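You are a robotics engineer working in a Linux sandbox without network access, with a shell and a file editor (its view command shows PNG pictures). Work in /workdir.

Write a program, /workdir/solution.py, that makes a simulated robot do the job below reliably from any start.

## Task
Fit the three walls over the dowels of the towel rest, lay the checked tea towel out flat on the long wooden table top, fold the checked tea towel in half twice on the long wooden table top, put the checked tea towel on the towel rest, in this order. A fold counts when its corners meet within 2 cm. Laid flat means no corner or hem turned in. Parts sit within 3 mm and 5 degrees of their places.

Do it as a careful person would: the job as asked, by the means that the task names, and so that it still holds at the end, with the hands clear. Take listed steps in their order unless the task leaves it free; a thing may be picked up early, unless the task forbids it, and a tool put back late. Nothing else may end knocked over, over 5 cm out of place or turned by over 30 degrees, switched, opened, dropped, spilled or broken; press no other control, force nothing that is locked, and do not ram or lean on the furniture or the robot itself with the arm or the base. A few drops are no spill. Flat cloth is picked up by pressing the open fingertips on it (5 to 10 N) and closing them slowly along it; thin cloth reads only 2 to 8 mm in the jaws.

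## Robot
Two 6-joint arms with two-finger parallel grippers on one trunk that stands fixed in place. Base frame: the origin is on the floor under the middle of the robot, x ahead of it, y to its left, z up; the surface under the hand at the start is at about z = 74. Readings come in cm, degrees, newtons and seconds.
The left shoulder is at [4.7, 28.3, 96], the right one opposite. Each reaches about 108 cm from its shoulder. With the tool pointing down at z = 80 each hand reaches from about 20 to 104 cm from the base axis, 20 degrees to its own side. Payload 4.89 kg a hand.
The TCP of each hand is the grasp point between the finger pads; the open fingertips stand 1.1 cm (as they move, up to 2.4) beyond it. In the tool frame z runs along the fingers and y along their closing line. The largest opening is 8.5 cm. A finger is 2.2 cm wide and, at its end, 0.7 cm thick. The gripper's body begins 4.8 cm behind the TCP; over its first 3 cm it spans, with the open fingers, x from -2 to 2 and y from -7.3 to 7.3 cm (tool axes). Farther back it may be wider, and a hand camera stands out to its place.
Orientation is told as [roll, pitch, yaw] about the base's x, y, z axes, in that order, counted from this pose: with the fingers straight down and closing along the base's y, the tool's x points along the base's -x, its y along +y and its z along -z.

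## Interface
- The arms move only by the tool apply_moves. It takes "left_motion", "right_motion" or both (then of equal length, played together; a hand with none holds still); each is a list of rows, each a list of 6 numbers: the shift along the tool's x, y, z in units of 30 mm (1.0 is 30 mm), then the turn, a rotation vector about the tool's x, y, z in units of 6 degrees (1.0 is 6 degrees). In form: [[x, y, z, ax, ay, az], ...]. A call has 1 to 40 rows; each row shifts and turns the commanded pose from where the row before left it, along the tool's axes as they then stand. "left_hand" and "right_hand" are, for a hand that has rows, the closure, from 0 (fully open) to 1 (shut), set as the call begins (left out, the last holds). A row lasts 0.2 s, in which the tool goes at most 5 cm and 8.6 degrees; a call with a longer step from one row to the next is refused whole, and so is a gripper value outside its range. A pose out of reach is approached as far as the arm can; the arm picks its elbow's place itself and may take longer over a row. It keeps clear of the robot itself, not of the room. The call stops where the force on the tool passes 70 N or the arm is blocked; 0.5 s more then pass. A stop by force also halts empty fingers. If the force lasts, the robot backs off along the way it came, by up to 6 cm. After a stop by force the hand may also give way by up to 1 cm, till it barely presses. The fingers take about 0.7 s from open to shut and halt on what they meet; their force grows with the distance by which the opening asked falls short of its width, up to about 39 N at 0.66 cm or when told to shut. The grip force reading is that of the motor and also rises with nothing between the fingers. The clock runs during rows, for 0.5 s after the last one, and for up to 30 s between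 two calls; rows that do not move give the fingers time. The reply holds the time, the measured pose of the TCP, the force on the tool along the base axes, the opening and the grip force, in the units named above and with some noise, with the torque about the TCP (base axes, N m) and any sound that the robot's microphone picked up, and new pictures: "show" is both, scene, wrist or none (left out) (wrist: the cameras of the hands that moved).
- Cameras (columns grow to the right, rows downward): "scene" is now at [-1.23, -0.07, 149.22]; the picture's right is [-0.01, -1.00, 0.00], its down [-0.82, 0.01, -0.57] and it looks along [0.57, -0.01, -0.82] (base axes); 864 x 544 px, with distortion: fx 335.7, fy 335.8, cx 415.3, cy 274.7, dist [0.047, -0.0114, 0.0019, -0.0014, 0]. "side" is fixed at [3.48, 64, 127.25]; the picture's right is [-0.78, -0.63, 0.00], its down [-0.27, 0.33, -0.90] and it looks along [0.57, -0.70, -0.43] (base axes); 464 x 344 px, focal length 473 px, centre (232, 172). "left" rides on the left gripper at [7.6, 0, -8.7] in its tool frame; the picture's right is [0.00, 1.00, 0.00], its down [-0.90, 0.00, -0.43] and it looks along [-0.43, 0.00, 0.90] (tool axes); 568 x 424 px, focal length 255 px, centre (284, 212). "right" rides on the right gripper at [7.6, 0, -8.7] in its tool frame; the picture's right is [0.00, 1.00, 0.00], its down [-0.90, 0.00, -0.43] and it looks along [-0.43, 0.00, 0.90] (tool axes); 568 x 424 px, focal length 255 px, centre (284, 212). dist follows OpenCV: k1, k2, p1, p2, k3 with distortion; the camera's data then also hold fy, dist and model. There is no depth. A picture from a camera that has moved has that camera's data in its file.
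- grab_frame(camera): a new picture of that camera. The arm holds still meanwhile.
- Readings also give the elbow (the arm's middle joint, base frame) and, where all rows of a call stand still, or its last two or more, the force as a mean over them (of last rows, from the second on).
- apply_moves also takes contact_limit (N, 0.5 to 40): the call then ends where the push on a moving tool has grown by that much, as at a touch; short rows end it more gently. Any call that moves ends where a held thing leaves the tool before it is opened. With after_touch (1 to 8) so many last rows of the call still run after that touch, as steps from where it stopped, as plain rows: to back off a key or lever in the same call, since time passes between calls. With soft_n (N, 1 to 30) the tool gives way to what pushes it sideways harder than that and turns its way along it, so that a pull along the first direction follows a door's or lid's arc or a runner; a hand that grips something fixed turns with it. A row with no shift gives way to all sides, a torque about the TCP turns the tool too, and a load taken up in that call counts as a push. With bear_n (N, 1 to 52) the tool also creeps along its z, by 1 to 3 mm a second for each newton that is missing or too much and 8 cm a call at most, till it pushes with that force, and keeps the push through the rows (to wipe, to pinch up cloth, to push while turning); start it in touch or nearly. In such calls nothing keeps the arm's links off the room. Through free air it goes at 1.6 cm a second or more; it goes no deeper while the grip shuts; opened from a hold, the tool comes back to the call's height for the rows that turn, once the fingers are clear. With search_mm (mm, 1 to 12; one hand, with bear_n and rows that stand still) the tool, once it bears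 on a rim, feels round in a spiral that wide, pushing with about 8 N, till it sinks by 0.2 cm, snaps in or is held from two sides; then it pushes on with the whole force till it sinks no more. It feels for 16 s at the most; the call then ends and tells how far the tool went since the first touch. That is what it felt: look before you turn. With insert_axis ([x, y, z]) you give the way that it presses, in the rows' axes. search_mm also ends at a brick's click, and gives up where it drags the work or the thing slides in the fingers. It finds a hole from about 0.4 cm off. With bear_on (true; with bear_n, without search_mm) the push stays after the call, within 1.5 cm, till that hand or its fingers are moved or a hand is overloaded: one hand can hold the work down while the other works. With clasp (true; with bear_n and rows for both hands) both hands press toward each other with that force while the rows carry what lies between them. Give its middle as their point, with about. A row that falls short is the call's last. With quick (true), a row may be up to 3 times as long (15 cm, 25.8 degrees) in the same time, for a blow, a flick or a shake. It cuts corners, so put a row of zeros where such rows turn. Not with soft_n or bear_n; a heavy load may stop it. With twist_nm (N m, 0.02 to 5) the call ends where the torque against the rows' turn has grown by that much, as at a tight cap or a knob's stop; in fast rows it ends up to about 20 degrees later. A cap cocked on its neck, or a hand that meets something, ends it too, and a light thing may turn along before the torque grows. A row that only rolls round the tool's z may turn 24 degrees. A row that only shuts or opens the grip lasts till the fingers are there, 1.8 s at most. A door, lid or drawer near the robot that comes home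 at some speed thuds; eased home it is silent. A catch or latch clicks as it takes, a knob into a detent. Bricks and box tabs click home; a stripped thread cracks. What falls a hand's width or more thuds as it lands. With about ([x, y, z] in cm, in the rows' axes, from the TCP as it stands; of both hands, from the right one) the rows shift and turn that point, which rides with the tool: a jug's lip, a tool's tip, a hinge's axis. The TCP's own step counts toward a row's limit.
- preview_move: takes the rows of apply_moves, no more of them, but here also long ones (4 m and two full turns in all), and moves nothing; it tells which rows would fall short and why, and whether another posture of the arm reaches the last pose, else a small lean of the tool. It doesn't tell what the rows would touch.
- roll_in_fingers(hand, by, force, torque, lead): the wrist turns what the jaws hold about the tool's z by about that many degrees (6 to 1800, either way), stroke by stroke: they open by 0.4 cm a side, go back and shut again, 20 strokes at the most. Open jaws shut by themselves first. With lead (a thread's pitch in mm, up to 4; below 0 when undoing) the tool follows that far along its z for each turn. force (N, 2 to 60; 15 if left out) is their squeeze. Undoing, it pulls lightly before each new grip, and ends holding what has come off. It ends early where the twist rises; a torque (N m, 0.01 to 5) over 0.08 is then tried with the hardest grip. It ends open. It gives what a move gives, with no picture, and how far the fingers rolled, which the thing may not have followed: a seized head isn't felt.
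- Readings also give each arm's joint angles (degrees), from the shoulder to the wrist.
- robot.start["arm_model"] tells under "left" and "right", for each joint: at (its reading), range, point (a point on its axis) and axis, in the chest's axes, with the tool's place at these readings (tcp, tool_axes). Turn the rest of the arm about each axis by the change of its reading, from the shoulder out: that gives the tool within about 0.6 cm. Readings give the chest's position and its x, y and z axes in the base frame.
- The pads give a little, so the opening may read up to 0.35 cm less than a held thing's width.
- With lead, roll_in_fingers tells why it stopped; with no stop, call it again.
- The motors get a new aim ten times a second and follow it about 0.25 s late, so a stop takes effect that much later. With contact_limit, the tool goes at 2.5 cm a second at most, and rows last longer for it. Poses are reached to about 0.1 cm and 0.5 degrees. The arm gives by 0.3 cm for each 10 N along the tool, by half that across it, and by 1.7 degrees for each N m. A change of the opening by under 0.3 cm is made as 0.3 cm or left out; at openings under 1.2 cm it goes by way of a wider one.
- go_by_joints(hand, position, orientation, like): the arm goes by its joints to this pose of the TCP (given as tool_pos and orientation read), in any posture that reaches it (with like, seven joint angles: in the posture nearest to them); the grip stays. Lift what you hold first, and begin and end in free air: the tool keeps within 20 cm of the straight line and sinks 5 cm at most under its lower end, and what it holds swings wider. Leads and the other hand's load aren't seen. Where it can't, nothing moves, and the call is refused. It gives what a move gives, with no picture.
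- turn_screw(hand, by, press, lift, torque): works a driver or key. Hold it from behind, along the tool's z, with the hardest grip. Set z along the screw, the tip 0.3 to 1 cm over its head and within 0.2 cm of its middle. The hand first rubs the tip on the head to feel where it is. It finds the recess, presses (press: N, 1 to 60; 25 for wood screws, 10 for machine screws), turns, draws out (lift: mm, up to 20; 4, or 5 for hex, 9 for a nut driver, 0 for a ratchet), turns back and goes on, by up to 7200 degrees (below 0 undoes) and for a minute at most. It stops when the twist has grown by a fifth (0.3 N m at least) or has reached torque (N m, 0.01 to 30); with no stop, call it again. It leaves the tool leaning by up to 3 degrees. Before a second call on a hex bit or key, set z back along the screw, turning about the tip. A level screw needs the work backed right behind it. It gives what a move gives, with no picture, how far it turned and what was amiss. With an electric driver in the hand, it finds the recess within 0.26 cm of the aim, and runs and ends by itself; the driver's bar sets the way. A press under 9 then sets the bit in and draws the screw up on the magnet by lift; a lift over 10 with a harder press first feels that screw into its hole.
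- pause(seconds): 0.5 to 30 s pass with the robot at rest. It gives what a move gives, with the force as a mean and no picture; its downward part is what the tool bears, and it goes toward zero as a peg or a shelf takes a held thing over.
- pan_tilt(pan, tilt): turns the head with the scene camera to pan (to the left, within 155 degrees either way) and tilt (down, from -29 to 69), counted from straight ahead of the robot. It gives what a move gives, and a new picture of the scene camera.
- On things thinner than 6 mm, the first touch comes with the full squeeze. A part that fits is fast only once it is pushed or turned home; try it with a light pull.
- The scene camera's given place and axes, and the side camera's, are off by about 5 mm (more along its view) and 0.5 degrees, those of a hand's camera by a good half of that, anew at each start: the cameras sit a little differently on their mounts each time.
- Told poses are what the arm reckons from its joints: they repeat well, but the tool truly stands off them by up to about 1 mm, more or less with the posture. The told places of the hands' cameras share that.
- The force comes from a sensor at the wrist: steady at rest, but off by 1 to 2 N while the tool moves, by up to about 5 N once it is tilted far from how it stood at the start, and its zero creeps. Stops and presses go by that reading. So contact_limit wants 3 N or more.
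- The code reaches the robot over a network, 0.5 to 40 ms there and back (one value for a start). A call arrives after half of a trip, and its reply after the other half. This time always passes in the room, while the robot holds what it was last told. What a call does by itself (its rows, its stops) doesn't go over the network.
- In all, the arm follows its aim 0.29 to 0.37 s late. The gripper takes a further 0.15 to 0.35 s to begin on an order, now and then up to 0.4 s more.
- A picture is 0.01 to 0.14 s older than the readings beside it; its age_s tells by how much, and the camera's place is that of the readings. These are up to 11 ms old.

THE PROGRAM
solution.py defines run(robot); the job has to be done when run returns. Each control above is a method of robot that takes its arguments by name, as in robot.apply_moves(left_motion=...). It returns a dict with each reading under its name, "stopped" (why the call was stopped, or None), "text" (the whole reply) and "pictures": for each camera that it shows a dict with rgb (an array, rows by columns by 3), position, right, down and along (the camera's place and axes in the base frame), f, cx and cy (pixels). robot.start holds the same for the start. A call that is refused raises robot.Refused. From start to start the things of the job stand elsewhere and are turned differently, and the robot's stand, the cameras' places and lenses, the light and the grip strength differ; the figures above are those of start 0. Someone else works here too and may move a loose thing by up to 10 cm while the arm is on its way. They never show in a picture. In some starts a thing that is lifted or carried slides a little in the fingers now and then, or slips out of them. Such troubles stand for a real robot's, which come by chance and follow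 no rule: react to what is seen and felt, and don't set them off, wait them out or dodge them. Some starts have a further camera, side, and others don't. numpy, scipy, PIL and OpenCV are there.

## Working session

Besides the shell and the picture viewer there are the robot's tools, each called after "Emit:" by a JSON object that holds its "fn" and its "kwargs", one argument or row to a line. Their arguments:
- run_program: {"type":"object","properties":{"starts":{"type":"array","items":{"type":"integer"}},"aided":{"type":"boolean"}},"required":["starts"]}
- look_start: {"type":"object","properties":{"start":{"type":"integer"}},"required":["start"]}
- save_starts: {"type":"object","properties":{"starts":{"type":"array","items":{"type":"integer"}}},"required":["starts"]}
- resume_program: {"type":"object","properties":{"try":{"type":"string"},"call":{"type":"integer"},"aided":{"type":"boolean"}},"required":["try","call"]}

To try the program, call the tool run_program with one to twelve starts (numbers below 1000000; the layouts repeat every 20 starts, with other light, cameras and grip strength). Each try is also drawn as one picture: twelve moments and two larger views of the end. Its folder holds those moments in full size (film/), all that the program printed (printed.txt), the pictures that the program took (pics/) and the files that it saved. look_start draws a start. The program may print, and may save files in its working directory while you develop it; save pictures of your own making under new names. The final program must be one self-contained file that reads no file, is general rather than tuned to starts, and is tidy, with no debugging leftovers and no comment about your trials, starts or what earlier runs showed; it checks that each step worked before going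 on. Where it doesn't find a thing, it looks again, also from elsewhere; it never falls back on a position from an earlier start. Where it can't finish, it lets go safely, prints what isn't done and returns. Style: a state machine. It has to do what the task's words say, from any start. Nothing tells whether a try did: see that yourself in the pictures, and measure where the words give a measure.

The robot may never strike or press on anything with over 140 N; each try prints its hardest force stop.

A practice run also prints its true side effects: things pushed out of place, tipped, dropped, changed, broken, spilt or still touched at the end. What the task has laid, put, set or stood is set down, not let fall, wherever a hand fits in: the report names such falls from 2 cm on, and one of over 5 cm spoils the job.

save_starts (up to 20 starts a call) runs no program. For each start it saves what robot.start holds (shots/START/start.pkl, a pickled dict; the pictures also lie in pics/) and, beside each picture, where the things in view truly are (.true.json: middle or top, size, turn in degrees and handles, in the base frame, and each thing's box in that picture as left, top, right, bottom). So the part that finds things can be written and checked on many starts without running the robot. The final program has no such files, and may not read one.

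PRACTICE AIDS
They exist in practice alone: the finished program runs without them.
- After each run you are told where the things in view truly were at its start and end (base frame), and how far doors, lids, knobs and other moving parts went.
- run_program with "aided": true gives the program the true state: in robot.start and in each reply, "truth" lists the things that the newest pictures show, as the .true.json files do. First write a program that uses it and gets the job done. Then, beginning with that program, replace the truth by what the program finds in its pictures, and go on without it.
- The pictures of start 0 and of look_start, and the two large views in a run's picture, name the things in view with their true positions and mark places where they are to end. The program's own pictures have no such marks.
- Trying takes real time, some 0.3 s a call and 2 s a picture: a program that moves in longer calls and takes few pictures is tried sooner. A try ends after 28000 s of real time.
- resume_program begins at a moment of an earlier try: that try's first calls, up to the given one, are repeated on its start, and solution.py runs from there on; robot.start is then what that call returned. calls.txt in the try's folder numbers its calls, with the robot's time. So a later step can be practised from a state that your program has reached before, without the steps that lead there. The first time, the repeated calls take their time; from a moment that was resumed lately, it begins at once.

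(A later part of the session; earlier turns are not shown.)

```bash
cd /workdir && cat dev/cloth.py
```

```text
# ---------------------------------------------------------------- handling the towel

PRESS = 7.0
EMPTY = 0.1
SURE_GRIP = 0.17
DRAG = 6.0
HANG_LEVEL = TABLE + 56.0
TRAIL = heading(66)
# How layered cloth is taken along a line: its thickness; where the right hand pinches, from the line's closed end;
# the line's height at its open end, what it is shortened by and its slope when raised; how far from the open end
# and how wide the left hand grips; and how far under the line each hand's fingertips then lie.
Ridge = collections.namedtuple("Ridge", "thickness pinch_at height shortening slope along opening depths")
MIDDLE_RIDGE = Ridge(0.0, (0.7, 0.0), 1.2, 0.0, 42.0, 3.6, 5.4, {"right": 2.3, "left": 2.8})
CREASE_RIDGE = Ridge(0.5, (1.2, -0.5), 1.0, 1.2, 45.0, 5.0, 6.5, {"right": 2.0, "left": 2.8})


class Folder:
    """Lays the towel out beside the rest, folds it and puts it on the rest."""

    def __init__(self, rig, rest, edge):
        self.rig, self.rest, self.edge = rig, rest, edge
        near = np.clip(edge + 9, 35, 54)
        self.middle = np.array([near + TOWEL[1] / 2, rest[1] + 20 + TOWEL[0] / 2])
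        self.far = edge + 42
        self.last_seen = None
        self.trailing = -1

    # ---- looking

    def level_at(self, point):
        return PLATE_TOP if off_plate(self.rest, point) < 0 else TABLE

    def search(self):
        """Where the towel is, as the head sees it or else a hand."""
        rig = self.rig
        rig.travel(PARKING, **jaws(HANDS, FULL_OPENING))
        lookouts = [("left", y) for y in (40, 10)] + [("right", y) for y in (-20, -50)]
        for camera, y in [("scene", 0)] + lookouts:
            if camera in HANDS:
                rig.travel(dict(PARKING, **{camera: pose_at((self.edge + 20, y), TABLE + 42)}))
            outline = Outline(rig.look(camera), (self.edge + 26, 5), (70, 130))
            if outline.area > 100:
                return outline.points.mean(0)
        raise Setback("the towel was not found")

    def survey(self):
        """The whole towel as a hand sees it from above."""
        rig = self.rig
        for height in (41, 41, 47, 47):
            over = self.search() if self.last_seen is None else self.last_seen
            hand, other = HANDS if over[1] > self.rest[1] + 12 else HANDS[::-1]
            rig.park(other)
            eye = pose_at((max(over[0], 36), over[1]), TABLE + height)
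            eye[:2] -= 0.55 * height * across(np.radians(rig.behind_tip(hand, eye)[4:]))
            rig.travel({hand: eye}, **jaws([hand], FULL_OPENING))
            outline = Outline(rig.look(hand, ABOVE_FINGERS), over, 90, self.level_at(over) + 0.3)
            self.last_seen = (outline.points.min(0) + outline.points.max(0)) / 2 if outline.area > 100 else None
            sketch("survey", outline, rig)  # DEV
            if self.last_seen is not None and outline.whole:
                return outline
        self.last_seen = None
        raise Setback("the towel was not seen whole")

    # ---- gripping

    def press(self, hands, force):
        """Lowers the fingertips until they bear on what is under them."""
        for rows in (7, 4, 4, 4):
            hovering = [hand for hand in hands if self.rig.force(hand)[2] < 0.6 * force]
            if hovering:
                self.rig.hold(hovering, rows, bear_n=force)

    def pinch(self, tips, opening, steps=1, hovering=()):
        """Presses the open fingertips down at these poses and shuts them; returns the hands that got nothing.

        The hovering hands have bare table under their fingertips, and shut just above it.
        """
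        rig, pressing = self.rig, [hand for hand in tips if hand not in hovering]
        rig.glide({hand: raised(tip, 0.8) for hand, tip in tips.items()}, 14.0, **jaws(tips, opening))
        for hand in hovering:
            rig.settle(hand, rig.behind_tip(hand, raised(tips[hand], 0.18)))
            rig.hold([hand], **jaws([hand], 0))
        if pressing:
            self.press(pressing, PRESS)
            for width in np.linspace(opening, 0, steps + 1)[1:]:
                if rig.hold(pressing, bear_n=PRESS, **jaws(pressing, width)):
                    raise Setback("the fingers jammed on the table")
        rig.move({hand: raised(rig.pose(hand), 2) for hand in tips}, 8.0, **jaws(tips, 0))
        note("   pinched", opening, hovering, [(h, rig.opening(h), rig.now[h + "_grasp_force"]) for h in tips])  # DEV
        return [hand for hand in tips if rig.opening(hand) < SURE_GRIP]

    def corner_close_by(self, hand, point, inward):
        """Looks again at a corner under a hand; returns its place, its direction into the cloth and the outline."""
        close = Outline(self.rig.look(hand, ABOVE_FINGERS), point, 20, self.level_at(point) + 0.3)
        seen, direction = close.tip(-heading(inward), close.around(point, 5.0))
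        sketch("close", close, self.rig, [(seen, direction)])  # DEV
        if np.linalg.norm(seen - point) > 4.0:
            raise Setback("the towel is not where it was seen")
        return seen, wrap(direction, near=inward), close

    def take_corners(self, corners, inset=1.9, opening=4.9):
        """Takes corners (hand -> point, direction into the cloth, direction that it will have) along their middles.

        Returns for each hand the yaw at which the cloth leaves it in that later direction.
        """
        rig, turns, aims = self.rig, {}, {}
        for hand, (point, inward, later) in corners.items():
            inward = wrap(inward, near=later)
            midway = (inward + later) / 2
            turns[hand] = wrap(midway, 180, rig.azimuth(hand, point) - 30 * SIDE[hand]) - midway
            aims[hand] = (point, inward)
        for attempt in range(3):
            rig.travel({hand: pose_at(point + inset * heading(inward), TABLE + 12, inward + turns[hand])
                        for hand, (point, inward) in aims.items()}, **jaws(aims, FULL_OPENING))
            tips, hovering, width = {}, [], opening + 0.5 * attempt
            for hand in aims:
                point, inward, close = self.corner_close_by(hand, *aims[hand])
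                aims[hand] = (point, inward)
                depth = inset + 0.5 * attempt
                tips[hand] = pose_at(point + depth * heading(inward), self.level_at(point), inward + turns[hand])
                if not close.covers(placed([*point, inward], [[depth + 1, -width / 2], [depth + 1, width / 2]])).any():
                    hovering.append(hand)
            aims = {hand: aims[hand] for hand in self.pinch(tips, width, hovering=hovering)}
            if not aims:
                return {hand: later + turns[hand] for hand, (_, _, later) in corners.items()}
        raise Setback("a corner would not come into the fingers")

    def hem_grip(self, hand, corner, turn, side):
        """The fingertips' pose that pinches up a ridge along a long hem, from a close look at its corner."""
        corner, _, close = self.corner_close_by(hand, corner, turn - SIDE[hand] * (90 + 45 * side))
        frame, inward = np.append(corner, turn + close.grid_turn(corner, 8.0, turn)), -np.array([side, SIDE[hand]])
        depth, along = (seen_from(frame, close.points[close.around(corner, 8.0)]) * inward).T
        hem = depth[np.abs(along - 3.5) < 1.5].min()
        rim = max(along[np.abs(depth - hem - inside) < 0.5].min() for inside in (0.9, 3.9))
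        tip = pose_at(placed(frame, inward * [hem + 2.3, rim + 0.9]), TABLE, frame[2] - 90 * SIDE[hand])
        sketch("close", close, self.rig, [(tip, frame[2])])  # DEV
        return corner, tip

    def take_hem(self, sheet, side):
        """Takes the near (side -1) or far (1) hem at both its ends."""
        turn = sheet.frame[2]
        corners = {hand: point for hand, (point, _) in sheet.edge_tips(side).items()}
        for attempt in range(3):
            self.rig.travel({hand: pose_at(point, TABLE + 12, turn - 90 * SIDE[hand]) for hand, point in corners.items()},
                            **jaws(corners, FULL_OPENING))
            tips = {}
            for hand in corners:
                corners[hand], tips[hand] = self.hem_grip(hand, corners[hand], turn, side)
            corners = {hand: corners[hand] for hand in self.pinch(tips, 4.5 + 0.6 * attempt, steps=2)}
            if not corners:
                return
        raise Setback("the hem would not come into the fingers")

    def holds(self, hand):
        return EMPTY < self.rig.opening(hand) < 2.0

    def check_hold(self, hands=HANDS):
        if not all(self.holds(hand) for hand in hands):
            raise Setback("the towel slipped out of the fingers")

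    def shake(self, hands):
        """Flicks the hanging cloth to and fro, which throws turned-in hems and corners open."""
        rig = self.rig
        snap("before", rig, hands)  # DEV
        rig.play({hand: [shifted(rig.pose(hand), (by, 0)) for by in (4, -4) * 3 + (0,)] for hand in hands}, quick=True)
        snap("shaken", rig, hands)  # DEV
        self.check_hold(hands)

    def let_go(self, hands, opening, away=(0, 0)):
        rig = self.rig
        rig.hold(hands, **jaws(hands, opening))
        clear = {hand: raised(shifted(rig.tip(hand), away), 2.5) for hand in hands}
        rig.glide({hand: [tip, pose_at(tip, tip[2] + 11, tip[3])] for hand, tip in clear.items()}, 14.0)

    def put_down(self):
        """Sets whatever the hands still hold of the towel down on the table and lets go."""
        rig = self.rig
        self.last_seen = None
        lifted = [hand for hand in HANDS if self.holds(hand) and rig.tip(hand)[2] > TABLE + 4]
        idle = [hand for hand in HANDS if hand not in lifted]
        if idle:
            rig.hold(idle, **jaws(idle, 5.5))
            rig.travel({hand: PARKING[hand] for hand in idle})
        if lifted:
            here = np.mean([rig.tip(hand) for hand in lifted], axis=0)
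            shift = np.r_[self.middle + [3, 0] - here[:2], 0, 0, 0, 0]
            rig.glide({hand: [raised(rig.tip(hand), max(TABLE + 35 - here[2], 0)),
                              pose_at(rig.tip(hand) + shift, TABLE + 35, rig.tip(hand)[3]),
                              pose_at(rig.tip(hand) + shift, TABLE + 3, rig.tip(hand)[3])] for hand in lifted}, 14.0)
            self.let_go(lifted, 5.5)

    # ---- two hands on one edge

    def span(self):
        return np.linalg.norm((self.rig.tip("left") - self.rig.tip("right"))[:3])

    def line(self):
        """The direction from the right hand to the left."""
        return bearing(self.rig.tip("left") - self.rig.tip("right"))

    def carry(self, waypoints, line, yaws, span, speed, lean=(0.0, 0.0)):
        """Takes the middle between the hands through waypoints (x, y, z); the lean comes in over the last two."""
        shares = np.clip(np.arange(len(waypoints)) - len(waypoints) + 3, 0, 2) / 2
        self.rig.glide({hand: [pose_at(np.asarray(point[:2]) + SIDE[hand] * span / 2 * heading(line), point[2],
                                       yaws[hand], share * np.asarray(lean))
                               for point, share in zip(waypoints, shares)] for hand in HANDS}, speed)
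        self.check_hold()

    def stretch(self):
        """Draws the hands apart until the cloth between them is taut; returns how far apart they then are."""
        rig = self.rig
        pull = np.r_[heading(self.line()) * (57 - self.span()) / 2, 0, 0, 0, 0]
        rig.move({hand: rig.pose(hand) + SIDE[hand] * pull for hand in HANDS}, 2.4, contact_limit=3)
        note("   stretched", self.span(), rig.force("left"), rig.force("right"))  # DEV
        self.check_hold()
        return self.span()

    @staticmethod
    def hang_point(end, direction, drop, drag=DRAG):
        """Where the hands begin so that cloth which hangs by drop ends laid out behind the point end."""
        return np.append(end - (drop + drag) * direction, TABLE + drop + 3)

    def lay(self, end, direction, drop, line, yaws, span, drag=DRAG, last=((3, 3), (0, 0.4))):
        """Lets the hanging cloth touch down, drags it straight and lays it out behind the hands."""
        way = ((drop + drag, drop + 1), (drop - 4, drop - 4)) + last
        self.rig.hold(HANDS, 3)
        if drop > 24: snap("settled", self.rig, HANDS)  # DEV
        if drop < 21: report("   hanging %s %s" % (self.rig.force("left"), self.rig.force("right")), self.rig)  # DEV
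        self.carry([np.append(end - back * direction, TABLE + height) for back, height in way], line, yaws, span, 9.0)

    # ---- laying the towel flat

    def handiest_tip(self, outline):
        """The sharpest tip of a heap that the left hand gets at."""
        def awkwardness(tip):
            point, inward = tip
            grip = point + 2.5 * heading(inward)
            return (outline.around(point, 4.0).mean() * outline.area
                    + 10 * max(6.0 - abs(off_plate(self.rest, grip)), 0) + 10 * max(self.edge + 5 - grip[0], 0)
                    + 10 * max(35 - grip[0], 0) + 3 * max(-self.rig.slack("left", pose_at(grip, TABLE + 12)), 0))

        return min((outline.tip(heading(angle)) for angle in range(0, 360, 20)), key=awkwardness)

    def hang_and_drag(self, yaw, way):
        """Lifts what the left hand holds clear of the table, shakes it and drags it through points (x, y, height)."""
        rig = self.rig
        over = pose_at((self.drag_lane() + 2, self.middle[1] - 2), HANG_LEVEL, yaw)
        rig.glide({"left": [pose_at((3 * rig.tip("left") + over) / 4, TABLE + 22, yaw), over]}, 20.0)
        self.check_hold(["left"])
        self.shake(["left"])
        rig.glide({"left": pose_at(way[0], HANG_LEVEL, yaw)}, 14.0)
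        rig.hold(["left"], 3)
        rig.glide({"left": [pose_at(point, TABLE + point[2], yaw) for point in way]}, 15.0)
        self.check_hold(["left"])

    def draw_out(self, tip, inset):
        """Lifts the towel by a tip and drags it, which leaves a corner trailing."""
        point, inward = tip
        self.rig.park("right", None if point[1] > -8 else RIGHT_ASIDE)
        yaw = self.take_corners({"left": (point, inward, inward)}, inset, 5.0)["left"]
        centre = np.array([self.drag_lane() + 2, self.middle[1] + 1])
        self.hang_and_drag(yaw, [np.append(centre + by * TRAIL, height) for by, height in ((22, 50), (-22, 12), (-22, 3))])
        self.let_go(["left"], 5.5)
        self.last_seen = centre - 5 * TRAIL

    def drag_lane(self):
        return max(self.edge + 19, 45)

    def lay_diagonal(self, outline):
        """Hangs the towel by its trailing corner, takes the opposite one and lays it down doubled over."""
        rig = self.rig
        x, y = self.drag_lane(), self.middle[1]
        yaws = self.take_corners({"left": (*outline.tip(TRAIL), -90)})
        self.hang_and_drag(yaws["left"], [(x, y - 21, 52), (x, y + 18, 24)])
        rig.travel({"right": pose_at((x, y - 12), TABLE + 26, 90)}, **jaws(["right"], FULL_OPENING))
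        tail = Outline(rig.look("right", ABOVE_FINGERS), (x, y - 10), 50)
        sketch("tail", tail, rig, [tail.tip([0, -1])])  # DEV
        yaws.update(self.take_corners({"right": (*tail.tip([0, -1]), 90)}))
        end, back = self.middle - [TOWEL[1] / 2, -1], np.array([-1.0, 0])
        self.carry([np.append(self.middle + [0, 1], TABLE + 28)], 90, yaws, min(self.span(), 38), 16.0)
        span = self.stretch()
        self.shake(HANDS)
        self.carry([self.hang_point(end, back, 24)], 90, yaws, min(span - 1.5, 48), 12.0)
        self.lay(end, back, 24, 90, yaws, min(span - 1.5, 48))
        self.let_go(HANDS, 5.5)
        self.last_seen = end + [12, 0]
        return span

    def open_out(self, outline):
        """Takes the upper flap of the doubled towel by its long edge and lays the towel out from it."""
        right, left = outline.tip([0, -1]), outline.tip([0, 1])
        along = unit(left[0] - right[0])
        outward, centre = -across(along), (left[0] + right[0]) / 2
        side = np.sign(outline.grid_turn(centre + 9 * outward, 6.0, bearing(along)))
        flap = outline.tip(outward + 0.2 * side * -along, (outline.points - centre) @ along * -side > -2)
        note("   flap", outline.grid_turn(centre + 9 * outward, 6.0, bearing(along)), flap, (flap[0] - centre) @ outward)  # DEV
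        if (flap[0] - centre) @ outward < 14:
            raise Setback("the towel shows no free flap")
        corners = {"left": left, "right": flap} if side > 0 else {"left": flap, "right": right}
        yaws = self.take_corners({hand: (*corners[hand], -135 * SIDE[hand]) for hand in HANDS})
        self.lay_out(1, yaws, TOWEL[1] - 1.5, ((3, 3), (0, 0.4)))
        self.let_go(HANDS, 5.5)

    def lay_out(self, way, yaws, drop, last):
        """Hangs the towel taut by the long edge that the hands hold, shakes it and lays it out,
        away from the robot (way 1) or toward it (-1)."""
        if way > 0:
            end = np.clip(self.far - 3, 60, 86)
            start = max(end - 36, self.edge + 3, 27)
        else:
            end = np.clip(self.edge + 7, 35, 54)
            start = np.clip(self.far, end + 32, end + 36)
        end, direction, drag = np.array([end, self.middle[1]]), np.array([way, 0.0]), abs(end - start) - drop
        here = (self.rig.tip("left") + self.rig.tip("right"))[:2] / 2
        over = np.array([self.drag_lane() + 2, self.middle[1]])
        self.carry([np.append((here + over) / 2, TABLE + 20), np.append(over, TABLE + drop + 5)], 90, yaws,
                   min(self.span() - 1.5, 39), 16.0)
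        span = self.stretch() - 0.7
        self.shake(HANDS)
        self.carry([self.hang_point(end, direction, drop, drag)], 90, yaws, span, 12.0)
        self.lay(end, direction, drop, 90, yaws, span, drag, last)
        self.last_seen, self.trailing = end - 12 * direction, -way

    def lay_again(self, sheet):
        """Lays the towel out anew from its better long edge; the one that trailed last time is seldom the worse."""
        side = max((self.trailing, -self.trailing),
                   key=lambda side: (sheet.shows_long_edge(side), sum(sheet.corner_states(side))))
        note("   side", side, "trailing", self.trailing, [sheet.corner_states(s) for s in (-1, 1)])  # DEV
        self.take_hem(sheet, side)
        self.lay_out(side, {hand: -90.0 * SIDE[hand] for hand in HANDS}, TOWEL[1] - 4.8, ((3, 3.5), (-0.8, 1.8), (0, 0.3)))
        self.let_go(HANDS, 4.0, (1.5 * side, 0))

    def brush_open(self, hand, corner, inward, yaw):
        """Looks at a corner and, if it is blunt, brushes outward over it, which throws a dog-ear open.

        Returns where the corner then is.
        """
        corner, _, close = self.corner_close_by(hand, corner, inward)
        if not close.is_blunt(corner):
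            return corner
        way = [pose_at(corner + inside * heading(inward), TABLE + height, yaw)
               for inside, height in ((4.2, 3), (4.2, 0.45), (-1, 0.45), (-1, 3), (0, 12))]
        self.rig.glide({hand: way[:2]}, 10.0, **jaws([hand], 0.5))
        self.rig.settle(hand, self.rig.behind_tip(hand, way[1]))
        self.rig.glide({hand: way[2:4]}, 5.0)
        self.rig.glide({hand: way[4]}, 14.0, **jaws([hand], FULL_OPENING))
        note("   brushed", hand)  # DEV
        return self.corner_close_by(hand, corner, inward)[0]

    def smooth(self, sheet):
        """Draws the corners outward under the fingertips, two at a time, which takes the slack out of the towel."""
        rig = self.rig
        for side in (-self.trailing, self.trailing):
            inward = {hand: sheet.frame[2] - SIDE[hand] * (90 + 45 * side) for hand in HANDS}
            yaws = {hand: wrap(inward[hand], 180) for hand in HANDS}
            corners = {hand: point for hand, (point, _) in sheet.edge_tips(side).items()}
            rig.travel({hand: pose_at(corners[hand], TABLE + 12, yaws[hand]) for hand in HANDS}, **jaws(HANDS, FULL_OPENING))
            corners = {hand: self.brush_open(hand, corners[hand], inward[hand], yaws[hand]) for hand in HANDS}
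            slack = max(TOWEL[0] - np.linalg.norm(corners["left"] - corners["right"]), 0)
            rig.glide({hand: [pose_at(corners[hand] + 2.4 * heading(inward[hand]), TABLE + height, yaws[hand])
                              for height in (6, 0.9)] for hand in HANDS}, 10.0, **jaws(HANDS, 0.5))
            self.press(HANDS, 4.0)
            pulls = {hand: placed([0, 0, sheet.frame[2]], [1.5 * side, SIDE[hand] * (slack / 2 + 0.5)]) for hand in HANDS}
            rig.move({hand: rig.pose(hand) + np.r_[pulls[hand], 0, 0, 0, 0] for hand in HANDS}, 2.0, bear_n=4.0)
            note("   smoothed", slack, rig.force("left"), rig.force("right"))  # DEV
            rig.glide({hand: [raised(rig.tip(hand), by) for by in (1, 8)] for hand in HANDS}, 10.0)

    # ---- folding

    def check_unmoved(self, hand, sheet):
        """Looks whether the towel under a hand still lies as it was surveyed."""
        close = Outline(self.rig.look(hand, ABOVE_FINGERS), self.rig.tip(hand), 30, TABLE + 0.5)
        sketch("unmoved", close, self.rig)  # DEV
        if not close.agrees_with(sheet.outline):
            raise Setback("the towel is not where it was seen")

    def fold_across(self, sheet):
        """Pinches up the middles of both long edges, so that the halves hang together, and lays them down."""
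        rig = self.rig
        near, far = sheet.on_middle_line([-1, 0]), sheet.on_middle_line([1, 0])
        line = bearing(far - near)
        tips = {"right": pose_at(near + 0.9 * heading(line), TABLE, line),
                "left": pose_at(far - 0.9 * heading(line), TABLE, line)}
        rig.travel({hand: raised(tip, 10) for hand, tip in tips.items()}, **jaws(HANDS, FULL_OPENING))
        for hand in HANDS:
            self.check_unmoved(hand, sheet)
        if self.pinch(tips, 4.4, steps=2):
            raise Setback("the middle of the towel did not come into the fingers")
        yaws, span, drop = {hand: 0.0 for hand in HANDS}, max(self.span(), TOWEL[1] - 2.1), TOWEL[0] / 2 - 2.3
        end, direction = self.middle - [0, TOWEL[0] / 2 - 3], np.array([0, -1.0])
        self.carry([np.append((near + far) / 2, TABLE + 0.6 * drop), self.hang_point(end, direction, drop, drag=9)],
                   0, yaws, span, 9.0)
        self.lay(end, direction, drop, 0, yaws, span, 9, ((3, 3), (0, 0.6)))
        self.let_go(HANDS, 3.0, 1.5 * direction)
        self.last_seen = end + [0, 9]

    def take_ridge(self, sheet, closed_end, open_end, ridge):
        """Pinches a line across the layers at its closed end and raises that, so that they stand together as a
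        tent; then grips the tent from both sides near its open end and brings the line level."""
        rig = self.rig
        inward, line = unit(closed_end - open_end), bearing(open_end - closed_end)
        yaws = {"right": line, "left": line - 180}
        pivot = np.append(open_end + 0.5 * inward, TABLE + ridge.height)
        length = np.linalg.norm(closed_end - open_end) - 0.5 - ridge.shortening

        def on_ridge(hand, along, below, slope):
            out, up = np.append(inward, 0), np.array([0, 0, 1.0])
            cos, sin = heading(slope)
            point = pivot + along * (cos * out + sin * up) + below * (sin * out - cos * up)
            return pose_at(point, point[2], yaws[hand], lean_toward(inward, slope))

        grip = pose_at(closed_end + placed([0, 0, line], ridge.pinch_at), TABLE + ridge.thickness, line)
        rig.travel({"right": raised(grip, 10), "left": on_ridge("left", 1.0, -9, ridge.slope)},
                   **jaws(["right"], FULL_OPENING))
        self.check_unmoved("right", sheet)
        if self.pinch({"right": grip}, 4.5, steps=2):
            raise Setback("the crease did not come into the fingers")
        rig.glide({"right": [on_ridge("right", length, ridge.depths["right"], slope)
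                             for slope in np.linspace(10, ridge.slope, 5)]}, 10.0)
        self.check_hold(["right"])
        rig.glide({"left": [on_ridge("left", ridge.along, below, ridge.slope) for below in (-4, ridge.depths["left"])]},
                  8.0, **jaws(["left"], ridge.opening))
        report("   tent", rig, "left")  # DEV
        for width in (2.5, 0):
            rig.hold(["left"], **jaws(["left"], width))
        note("   squeezed", rig.opening("left"), rig.now["left_grasp_force"])  # DEV
        self.check_hold()
        rig.glide({hand: [raised(on_ridge(hand, along, ridge.depths[hand], slope),
                                 length * (heading(ridge.slope)[1] - heading(slope)[1]))
                          for slope in np.linspace(ridge.slope, 0, 6)[1:]]
                   for hand, along in (("right", length), ("left", ridge.along))}, 10.0)

    def fold_along(self, sheet):
        """Lifts the doubled towel along its middle and lays it down toward the robot."""
        self.take_ridge(sheet, sheet.on_side([0, -1]), sheet.on_side([0, 1]), MIDDLE_RIDGE)
        yaws, span, drop = {"right": 90.0, "left": -90.0}, self.span(), TOWEL[1] / 2 - 2.2
        direction = np.array([-1.0, 0])
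        end = np.array([max(self.edge + 13, 46), self.middle[1] - 10])
        if end[0] + 23 > self.far:
            end += [5, 10]
        self.carry([self.hang_point(end - 5 * direction, direction, drop)], 90, yaws, span, 9.0)
        self.lay(end - 5 * direction, direction, drop, 90, yaws, span, last=((3, 3), (0, 1.2)))
        for back, speed in ((4, 9.0), (0, 5.0)):
            self.carry([np.append(end - back * direction, TABLE + 1.2)], 90, yaws, span, speed, lean_toward(-direction, 45))
        self.let_go(HANDS, 1.5, 2.5 * direction)
        self.last_seen = end + [6, 0]

    def put_on_rest(self, sheet):
        """Takes the folded towel by its last crease and lays it between the rest's walls."""
        turn, reach = sheet.frame[2], sheet.size[1] / 2 - 2
        closed_end, open_end = (sheet.on_side([-1, 0], side * reach) + placed([0, 0, turn], [0.5, -2 * side])
                                for side in (1, -1))
        self.take_ridge(sheet, closed_end, open_end, CREASE_RIDGE)
        span, start = self.span(), (self.rig.tip("left") + self.rig.tip("right"))[:2] / 2
        self.carry([np.append(start + 12 * heading(turn), TABLE + 20)], turn + 90,
                   {hand: turn - 90 * SIDE[hand] for hand in HANDS}, span, 9.0)
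        turn = wrap(self.rest[2] + 90, 180)
        yaws, away = {hand: turn - 90 * SIDE[hand] for hand in HANDS}, heading(turn)
        centre = placed(self.rest, [0, -0.8])
        end = placed([*centre, turn], [-5.0, (CREASE_RIDGE.pinch_at[0] - CREASE_RIDGE.along - 0.5) / 2])
        way = [np.append(end + back * away, PLATE_TOP + height)
               for back, height in ((19, 18.8), (18.5, 15), (13, 9), (6, 2.5), (4, 1), (0, 1))]
        self.carry(way[:1], turn + 90, yaws, span, 12.0)
        self.rig.hold(HANDS, 3)
        report("   over", self.rig, "right")  # DEV
        self.carry(way[1:-1], turn + 90, yaws, span, 9.0, lean_toward(away, 22))
        self.carry(way[-1:], turn + 90, yaws, span, 5.0, lean_toward(away, 22))
        self.let_go(HANDS, 3.5, -1.5 * away)
        self.last_seen = centre
```

```bash
cd /workdir && cat dev/core.py dev/clothvis.py
```

```text
"""Fit the walls of the towel rest, lay the tea towel out, fold it twice and put it on the rest.

Lengths are in cm and angles in degrees, in the base frame. A hand's pose is
[x, y, z, yaw, lean_x, lean_y]: the tool points down, is turned by yaw about the vertical and is
then leant by the horizontal rotation vector (lean_x, lean_y).
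"""
import collections
import itertools

import cv2
import numpy as np
from scipy import ndimage
from scipy.optimize import least_squares
from scipy.spatial.transform import Rotation

TABLE = 74.0
TRAVEL_LEVEL = TABLE + 20.0
HANDS = ("left", "right")
TOOL_DOWN = np.diag([-1.0, 1.0, -1.0])
CAMERA_IN_TOOL = np.array([7.6, 0.0, -8.7])
FULL_OPENING = 8.5
FINGERTIP = 2.4
FINGER_THICKNESS = 1.3
ABOVE_FINGERS = 243
QUADRANTS = np.array([[-1, -1], [1, -1], [1, 1], [-1, 1]])
SIDE = {"left": 1, "right": -1}
PARKING = {"left": np.array([42, 50, TABLE + 32, 0, 0, 0]), "right": np.array([42, -32, TABLE + 32, 0, 0, 0])}
RIGHT_ASIDE = np.array([48, -66, TABLE + 32, 0, 0, 0])


class Setback(Exception):
    """A step did not go as planned; the state machine looks again and decides anew."""


# ---------------------------------------------------------------- geometry

def heading(angle):
    return np.array([np.cos(np.radians(angle)), np.sin(np.radians(angle))])


def bearing(vector):
    return float(np.degrees(np.arctan2(vector[1], vector[0])))


def unit(vector):
    return np.asarray(vector, float) / max(np.linalg.norm(vector), 1e-9)


def across(vector):
    return np.array([-vector[1], vector[0]], float)


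def wrap(angle, period=360.0, near=0.0):
    return (angle - near + period / 2) % period - period / 2 + near


def placed(frame, local):
    """Points given in a frame (x, y, turn) on the table, in the base frame."""
    axis = heading(frame[2])
    return np.asarray(frame[:2]) + np.asarray(local, float) @ np.array([axis, across(axis)])


def seen_from(frame, points):
    """Points given in the base frame, in a frame (x, y, turn) on the table."""
    return placed([0, 0, -frame[2]], np.asarray(points)[..., :2] - frame[:2])


def pose_at(xy, z, yaw=0.0, lean=(0.0, 0.0)):
    return np.array([xy[0], xy[1], z, yaw, lean[0], lean[1]], float)


def raised(pose, by):
    return pose + np.array([0, 0, by, 0, 0, 0])


def shifted(pose, by):
    return pose + np.array([by[0], by[1], 0, 0, 0, 0])


def tool_axes(pose):
    turn = Rotation.from_rotvec([pose[4], pose[5], 0], degrees=True) * Rotation.from_euler("z", pose[3], degrees=True)
    return turn.as_matrix() @ TOOL_DOWN


def advanced(pose, by):
    """A pose moved along its fingers."""
    return pose + np.append(by * tool_axes(pose)[:, 2], np.zeros(3))


def lean_toward(direction, angle):
    """The lean that makes the fingers point that many degrees toward a level direction."""
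    return -across(unit(direction)) * angle


# ---------------------------------------------------------------- pictures

class View:
    """A picture with its camera; fix is a correction (turn in degrees, shift) in the camera's axes."""

    def __init__(self, picture, fix=np.zeros(6), rows=None):
        self.picture = picture
        self.rgb = np.ascontiguousarray(picture["rgb"][:rows])
        told = np.array([picture["right"], picture["down"], picture["along"]], float).T
        self.axes = told @ Rotation.from_rotvec(fix[:3], degrees=True).as_matrix()
        self.eye = np.asarray(picture["position"], float) + told @ fix[3:]
        self.focal = np.array([picture["f"], picture.get("fy", picture["f"])], float)
        self.middle = np.array([picture["cx"], picture["cy"]], float) - 0.5
        self.dist = np.array(picture.get("dist", np.zeros(5)), float)

    def project(self, points):
        seen = (np.asarray(points, float) - self.eye) @ self.axes
        x, y = np.moveaxis(seen[..., :2] / np.maximum(seen[..., 2:], 1e-3), -1, 0)
        if self.dist.any():
            k1, k2, p1, p2, k3 = self.dist
            r2 = np.minimum(x * x + y * y, 3.0)
            gain = 1 + r2 * (k1 + r2 * (k2 + r2 * k3))
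            x, y = (x * gain + 2 * p1 * x * y + p2 * (r2 + 2 * x * x),
                    y * gain + 2 * p2 * x * y + p1 * (r2 + 2 * y * y))
        return np.stack([x, y], -1) * self.focal + self.middle

    def rays(self, pixels):
        flat = (np.asarray(pixels, float).reshape(-1, 1, 2) - self.middle) / self.focal
        flat = cv2.undistortPoints(flat, np.eye(3), self.dist)[:, 0]
        return np.c_[flat, np.ones(len(flat))] @ self.axes.T

    def on_level(self, pixels, z):
        rays = self.rays(pixels)
        return (self.eye + rays * ((z - self.eye[2]) / rays[:, 2:]))[:, :2]


class Plan:
    """What a view shows on the level z, drawn from above: columns run along x, rows along y."""

    def __init__(self, view, middle, size, step, z):
        self.view, self.step, self.z = view, step, z
        count = np.round(np.broadcast_to(size, 2) / step).astype(int)
        self.origin = np.asarray(middle[:2], float) - (count - 1) * step / 2
        x, y = np.meshgrid(*(self.origin[i] + step * np.arange(count[i]) for i in range(2)))
        self.pixels = view.project(np.dstack([x, y, np.full_like(x, z)])).astype(np.float32)
        self.rgb = self.draw(view.rgb.astype(np.float32))
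        self.seen = self.draw(np.ones(view.rgb.shape[:2], np.float32)) > 0.99

    def draw(self, image):
        return cv2.remap(image, self.pixels[..., 0], self.pixels[..., 1], cv2.INTER_LINEAR)

    def place(self, cells):
        return self.origin + self.step * np.asarray(cells, float)

    def places(self):
        return self.place(np.dstack(np.indices(self.seen.shape)[::-1]))

    def cell(self, points):
        return (np.asarray(points, float) - self.origin) / self.step

    def sample(self, image, points):
        cells = self.cell(points)
        return ndimage.map_coordinates(image.astype(np.float32), [cells[..., 1], cells[..., 0]], order=1)

    def disc(self, diameter):
        width = int(diameter / self.step) // 2 * 2 + 1
        return cv2.getStructuringElement(cv2.MORPH_ELLIPSE, (width, width))

    def opened(self, mask, diameter):
        return cv2.morphologyEx(mask.astype(np.uint8), cv2.MORPH_OPEN, self.disc(diameter)) > 0

    def closed(self, mask, diameter):
        return cv2.morphologyEx(mask.astype(np.uint8), cv2.MORPH_CLOSE, self.disc(diameter)) > 0


def tints(rgb, blur=1.0):
    """Redness, yellowness and brightness; the first two do not change in a shadow."""
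    logs = np.log(cv2.GaussianBlur(rgb.astype(np.float32), (0, 0), blur) + 4.0)
    return logs[..., 0] - logs[..., 1], logs[..., 1] - logs[..., 2], logs.mean(-1)


def table_tints(plan):
    """The tints of the bare table top, as the commonest warm and pale colour in a plan."""
    red, yellow, bright = tints(plan.rgb)
    warm = plan.seen & (yellow > 0.13) & (red < 0.3) & (bright > 4.3)
    if warm.sum() < 50:
        return 0.17, 0.3, 5.0
    return tuple(float(np.median(t[warm])) for t in (red, yellow, bright))


# ---------------------------------------------------------------- the robot

class Rig:
    """The two arms and the cameras, moved by poses in the base frame."""

    def __init__(self, robot):
        self.robot = robot
        self.now = robot.start
        self.yaw = {hand: 0.0 for hand in HANDS}
        self.fix = {camera: np.zeros(6) for camera in HANDS + ("scene",)}
        chest = np.array(robot.start["chest position"], float)
        self.base = {hand: chest + robot.start["arm_model"][hand]["point"][0] for hand in HANDS}

    def pose(self, hand):
        turn = Rotation.from_euler("xyz", self.now[hand + "_orientation"], degrees=True)
        up = turn.apply([0, 0, 1.0])
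        lean = across(unit(up[:2])) * np.degrees(np.arccos(np.clip(up[2], -1, 1)))
        level = Rotation.from_rotvec([-lean[0], -lean[1], 0], degrees=True) * turn
        yaw = wrap(bearing(level.apply([1.0, 0, 0])), near=self.yaw[hand])
        return pose_at(self.now[hand + "_tool_pos"], self.now[hand + "_tool_pos"][2], yaw, lean)

    def opening(self, hand):
        return self.now[hand + "_grip_width"]

    def force(self, hand):
        return np.array(self.now[hand + "_ft_force"], float)

    def azimuth(self, hand, point):
        """The direction of the arm's plane when its wrist is over a point."""
        offset = np.asarray(point[:2]) - self.base[hand][:2]
        return bearing(offset) + SIDE[hand] * np.degrees(np.arcsin(min(13.4 / np.linalg.norm(offset), 1.0)))

    def slack(self, hand, pose):
        """How far a pose lies inside the arm's reach; below zero it is out of reach."""
        fingers = tool_axes(pose)[:, 2]
        wrist = pose[:3] - 24.2 * fingers
        azimuth = self.azimuth(hand, wrist)
        outward = np.append(heading(azimuth), 0)
        last_link = unit(np.cross(fingers, np.append(across(outward), 0)))
        span = wrist - 10.0 * last_link - self.base[hand]
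        stretch = np.hypot(span @ outward, span[2])
        return 80.5 - stretch

    def tip(self, hand):
        """The hand's pose, told for the point where its shut fingertips meet."""
        return advanced(self.pose(hand), FINGERTIP)

    def behind_tip(self, hand, tip):
        """The hand's pose for a pose of its fingertips, leant outward as far as its reach demands."""
        azimuth = self.azimuth(hand, tip)
        for angle in range(0, 60, 2):
            pose = advanced(pose_at(tip, tip[2], np.clip(tip[3], azimuth - 155, azimuth + 155),
                                    tip[4:] + lean_toward(heading(azimuth), angle)), -FINGERTIP)
            if self.slack(hand, pose) >= 0:
                break
        return pose

    def call(self, control, **arguments):
        try:
            self.now = getattr(self.robot, control)(**arguments)
        except self.robot.Refused as refusal:
            raise Setback(f"a move was refused: {refusal}") from refusal
        for hand in HANDS:
            self.yaw[hand] = self.pose(hand)[3]
        trace(self, control, arguments)  # DEV
        return self.now

    def rows(self, hand, path):
        """The steps in the tool's axes that take a hand through these poses, from where it stands."""
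        poses = [self.pose(hand)] + list(path)
        axes = [tool_axes(pose) for pose in poses]
        return [np.r_[axes[i].T @ (poses[i + 1] - poses[i])[:3] / 3.0,
                      Rotation.from_matrix(axes[i].T @ axes[i + 1]).as_rotvec(degrees=True) / 6.0].tolist()
                for i in range(len(path))]

    def reaches(self, hand, pose):
        """Whether a hand can come down to a pose from above."""
        rows = self.rows(hand, [(self.pose(hand) + raised(pose, 14)) / 2, raised(pose, 14), pose])
        return "fall short" not in self.robot.preview_move(**{hand + "_motion": rows})["text"]

    def play(self, paths, **options):
        """Runs each hand through its poses, one a row."""
        length = len(next(iter(paths.values())))
        rows = {hand: self.rows(hand, path) for hand, path in paths.items()}
        for first in range(0, length, 40):
            for hand in paths:
                self.yaw[hand] = paths[hand][min(first + 40, length) - 1][3]
            self.call("apply_moves", **{hand + "_motion": rows[hand][first:first + 40] for hand in paths}, **options)
            if self.now["stopped"]:
                break
        return self.now["stopped"]

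    def move(self, routes, speed=22.0, **options):
        """Moves the hands together through their waypoints, in straight lines (speed in cm/s)."""
        routes = {hand: np.vstack([self.pose(hand), np.atleast_2d(route)]) for hand, route in routes.items()}
        paths = {hand: [] for hand in routes}
        for leg, pace in enumerate(np.broadcast_to(speed, len(next(iter(routes.values()))) - 1)):
            steps = {hand: route[leg + 1] - route[leg] for hand, route in routes.items()}
            count = int(np.ceil(max(max(np.linalg.norm(step[:3]) / (0.2 * pace), np.linalg.norm(step[3:]) / 8.0, 1)
                                    for step in steps.values())))
            for hand, step in steps.items():
                paths[hand] += [routes[hand][leg] + step * (i + 1) / count for i in range(count)]
        return self.play(paths, **options)

    def go(self, routes, speed=22.0, **options):
        """A move through free air, which has to arrive."""
        self.move(routes, speed, **options)
        self.check_arrival(routes)

    def glide(self, routes, speed=18.0, **options):
        """Moves the fingertips together through their waypoints, starting and ending gently."""
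        routes = {hand: np.vstack([self.tip(hand), np.atleast_2d(route)]) for hand, route in routes.items()}
        legs = np.array([np.diff(route, axis=0) for route in routes.values()])
        times = np.r_[0, np.cumsum(np.maximum(np.linalg.norm(legs[..., :3], axis=-1) / speed,
                                              np.linalg.norm(legs[..., 3:], axis=-1) / 36.0).max(0) + 1e-3)]
        count, excess = int(times[-1] / 0.2) + 3, np.inf
        while excess > 1 and count < 400:
            pace = np.minimum(np.minimum(np.arange(count), np.arange(count)[::-1]) + 1, 3)
            moments = times[-1] * np.cumsum(pace) / pace.sum()
            paths = {hand: [self.behind_tip(hand, tip) for tip in
                            np.transpose([np.interp(moments, times, column) for column in route.T])]
                     for hand, route in routes.items()}
            steps = np.array([np.diff([self.pose(hand)] + path, axis=0) for hand, path in paths.items()])
            excess = max(np.linalg.norm(steps[..., :3], axis=-1).max() / 4.8,
                         np.linalg.norm(steps[..., 3:], axis=-1).max() / 8.3)
            count = int(count * excess) + 1
        self.play(paths, **options)
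        self.check_arrival(paths)

    def travel(self, tips, **options):
        """Rises, crosses and sinks to these poses of the fingertips."""
        routes = {}
        for hand, tip in tips.items():
            here = self.tip(hand)
            level = max(tip[2], min(here[2], TRAVEL_LEVEL))
            routes[hand] = [raised(here, max(min(level, TRAVEL_LEVEL) - here[2], 0)), raised(tip, level - tip[2]), tip]
        self.glide(routes, 22.0, **options)

    def park(self, hand, place=None):
        """Takes an empty hand out of the way."""
        place = PARKING[hand] if place is None else place
        if np.linalg.norm((self.tip(hand) - place)[:3]) > 2:
            self.travel({hand: place}, **jaws([hand], FULL_OPENING))

    def check_arrival(self, routes):
        for hand, route in routes.items():
            miss = self.pose(hand) - np.atleast_2d(route)[-1]
            if self.now["stopped"] or np.linalg.norm(miss[:3]) > 1.5 or np.linalg.norm(miss[3:]) > 5:
                note("   short", hand, self.pose(hand), np.atleast_2d(route)[-1])  # DEV
                raise Setback(f"the {hand} hand's move ended early: {self.now['stopped'] or 'out of reach'}")

    def settle(self, hand, pose):
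        """Takes up what a move has left of the way."""
        for _ in range(4):
            miss = self.pose(hand) - pose
            if np.linalg.norm(miss[:3]) < 0.06 and np.abs(miss[3:]).max() < 0.22:
                break
            self.move({hand: pose}, speed=5.0)

    def hold(self, hands, rows=1, **options):
        return self.play({hand: [self.pose(hand)] * rows for hand in hands}, **options)

    def look(self, camera, rows=None):
        return View(self.robot.grab_frame(camera=camera)["pictures"][camera], self.fix[camera], rows)


def jaws(hands, opening):
    """The arguments of a move that set these hands to an opening."""
    return {hand + "_hand": float(np.clip(1 - opening / FULL_OPENING, 0, 1)) for hand in hands}


# ---------------------------------------------------------------- seeing the towel

TOWEL = np.array([44.5, 29.6])
# The outlines (along x, along y) of the towel when flat, folded once and folded twice.
FLAT, HALF, QUARTER = np.array([29.0, 43.8]), np.array([29.3, 22.0]), np.array([14.9, 22.0])
TURNED_IN, PUCKERED, OPEN = range(3)


class Outline:
    """The towel as a view shows it on a level: the largest patch of red squares and the lines between them."""

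    def __init__(self, view, middle, size, z=TABLE + 0.3):
        self.plan = plan = Plan(view, middle, size, 0.2, z)
        table = table_tints(Plan(view, view.on_level([view.middle], z)[0], 100, 1.0, z))
        red, yellow, bright = tints(plan.rgb, 0.7)
        self.red = plan.opened(plan.seen & (bright > 2.8) & (red - yellow - table[0] + table[1] > 0.48), 0.6)
        labels, count = ndimage.label(cv2.dilate(self.red.astype(np.uint8), plan.disc(2.2)))
        patch = labels == 1 + np.argmax(ndimage.sum(self.red, labels, range(1, max(count, 1) + 1)))
        self.mask = ndimage.binary_fill_holes(plan.closed(self.red & patch, 2.2))
        self.points = plan.place(np.argwhere(self.mask)[:, ::-1])
        self.area = len(self.points) * plan.step ** 2
        self.whole = not (patch & ~ndimage.binary_erosion(plan.seen)).any()

    def tip(self, outward, among=None):
        """The point that lies farthest in a direction, and the direction from it into the cloth."""
        points = self.points if among is None else self.points[among]
        if not len(points):
            raise Setback("the towel is not where it was seen")
        reach = points @ unit(outward)
        point = points[reach > reach.max() - 0.15].mean(0)
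        around = self.points[np.linalg.norm(self.points - point, axis=1) < 4.5]
        return point, bearing(around.mean(0) - point)

    def around(self, point, radius):
        return np.linalg.norm(self.points - point, axis=1) < radius

    def covers(self, points):
        return self.plan.sample(self.mask, points) > 0.5

    def is_blunt(self, tip):
        return self.around(tip, 4.0).sum() * self.plan.step ** 2 > 17

    def corner_state(self, tip):
        """How a corner lies, by its angle and by the small red square between its hems."""
        labels = ndimage.label(self.red & self.mask)[0][self.mask]
        nearest = np.argmin(np.linalg.norm(self.points - tip, axis=1) + 99 * (labels == 0))
        square = np.sum(labels == labels[nearest]) * self.plan.step ** 2
        return TURNED_IN if square > 4.8 or self.is_blunt(tip) else PUCKERED if square < 1.8 else OPEN

    def agrees_with(self, earlier):
        """Whether the cloth lies as in an earlier outline, wherever this one shows it."""
        plan = self.plan
        lit = ndimage.binary_erosion(plan.seen & (tints(plan.rgb)[2] > 3.5), plan.disc(2.0))
        return not plan.opened(lit & (self.mask != earlier.covers(plan.places())), 1.6).any()

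    def grid_turn(self, point, radius, direction):
        """The direction of the white lines around a point, against a direction: from -45 to 45."""
        shade = cv2.GaussianBlur(self.red.astype(np.float32), (0, 0), 1.5)
        slope = cv2.Sobel(shade, cv2.CV_32F, 1, 0) + 1j * cv2.Sobel(shade, cv2.CV_32F, 0, 1)
        slope = slope[self.mask][self.around(point, radius)]
        return wrap(np.degrees(np.angle(np.sum(slope ** 4))) / 4 - direction, 90)


class Sheet:
    """The rectangle round an outline. Its own x runs about along the base's, whichever side is longer."""

    def __init__(self, outline):
        self.outline = outline
        turn = wrap(cv2.minAreaRect(outline.points.astype(np.float32))[2], 90)
        local = placed([0, 0, -turn], outline.points)
        low, high = np.percentile(local, [0.5, 99.5], axis=0)
        self.size = (high - low) / 0.99 + outline.plan.step
        self.frame = np.append(placed([0, 0, turn], (low + high) / 2), turn)
        self.tips = [outline.tip(placed([0, 0, turn], quadrant)) for quadrant in QUADRANTS]
        self.corners = np.array([point for point, _ in self.tips])
        depth = ndimage.distance_transform_edt(~outline.mask) * outline.plan.step
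        ends = QUADRANTS * self.size / 2
        self.dent = max(outline.plan.sample(depth, placed(self.frame, np.linspace(a, b, 40))).max()
                        for a, b in zip(ends, np.roll(ends, 1, axis=0)))

    def measures(self, size, under, over, dent):
        """Whether the outline fills a rectangle of this size."""
        return bool((self.size > size - under).all() and (self.size < size + over).all() and self.dent < dent)

    def edge_tips(self, side):
        """The corners of the near (side -1) or far (1) edge, for each hand the one on its side."""
        return {"right": self.tips[0 if side < 0 else 1], "left": self.tips[3 if side < 0 else 2]}

    def corner_states(self, side):
        return [self.outline.corner_state(point) for point, _ in self.edge_tips(side).values()]

    def shows_long_edge(self, side):
        """Whether the towel lies roughly open, with a long edge on the near (side -1) or far (1) side."""
        (right, _), (left, _) = self.edge_tips(side).values()
        return 37 < np.linalg.norm(left - right) < 46 and self.outline.area > 750

    def on_side(self, outward, along=0.0):
        """The point of the outline on one side (a unit vector in the sheet's frame), this far from its middle."""
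        local = placed([0, 0, -self.frame[2]], self.outline.points - self.frame[:2])
        strip = np.abs(local @ across(outward) - along) < 1.5
        return placed(self.frame, np.max(local[strip] @ outward) * np.asarray(outward) + along * across(outward))

    def on_middle_line(self, outward):
        """The point where the white line nearest to the middle of a side runs into that side."""
        end = self.on_side(outward)
        inward = -placed([0, 0, self.frame[2]], outward)
        offsets = np.arange(-2.4, 2.41, 0.1)
        grid = end + np.linspace(0.6, 4.5, 14)[:, None, None] * inward + offsets[:, None] * across(inward)
        redness = ndimage.uniform_filter1d(self.outline.plan.sample(self.outline.red, grid).mean(0), 9)
        return end + offsets[np.argmin(redness)] * across(inward)
```

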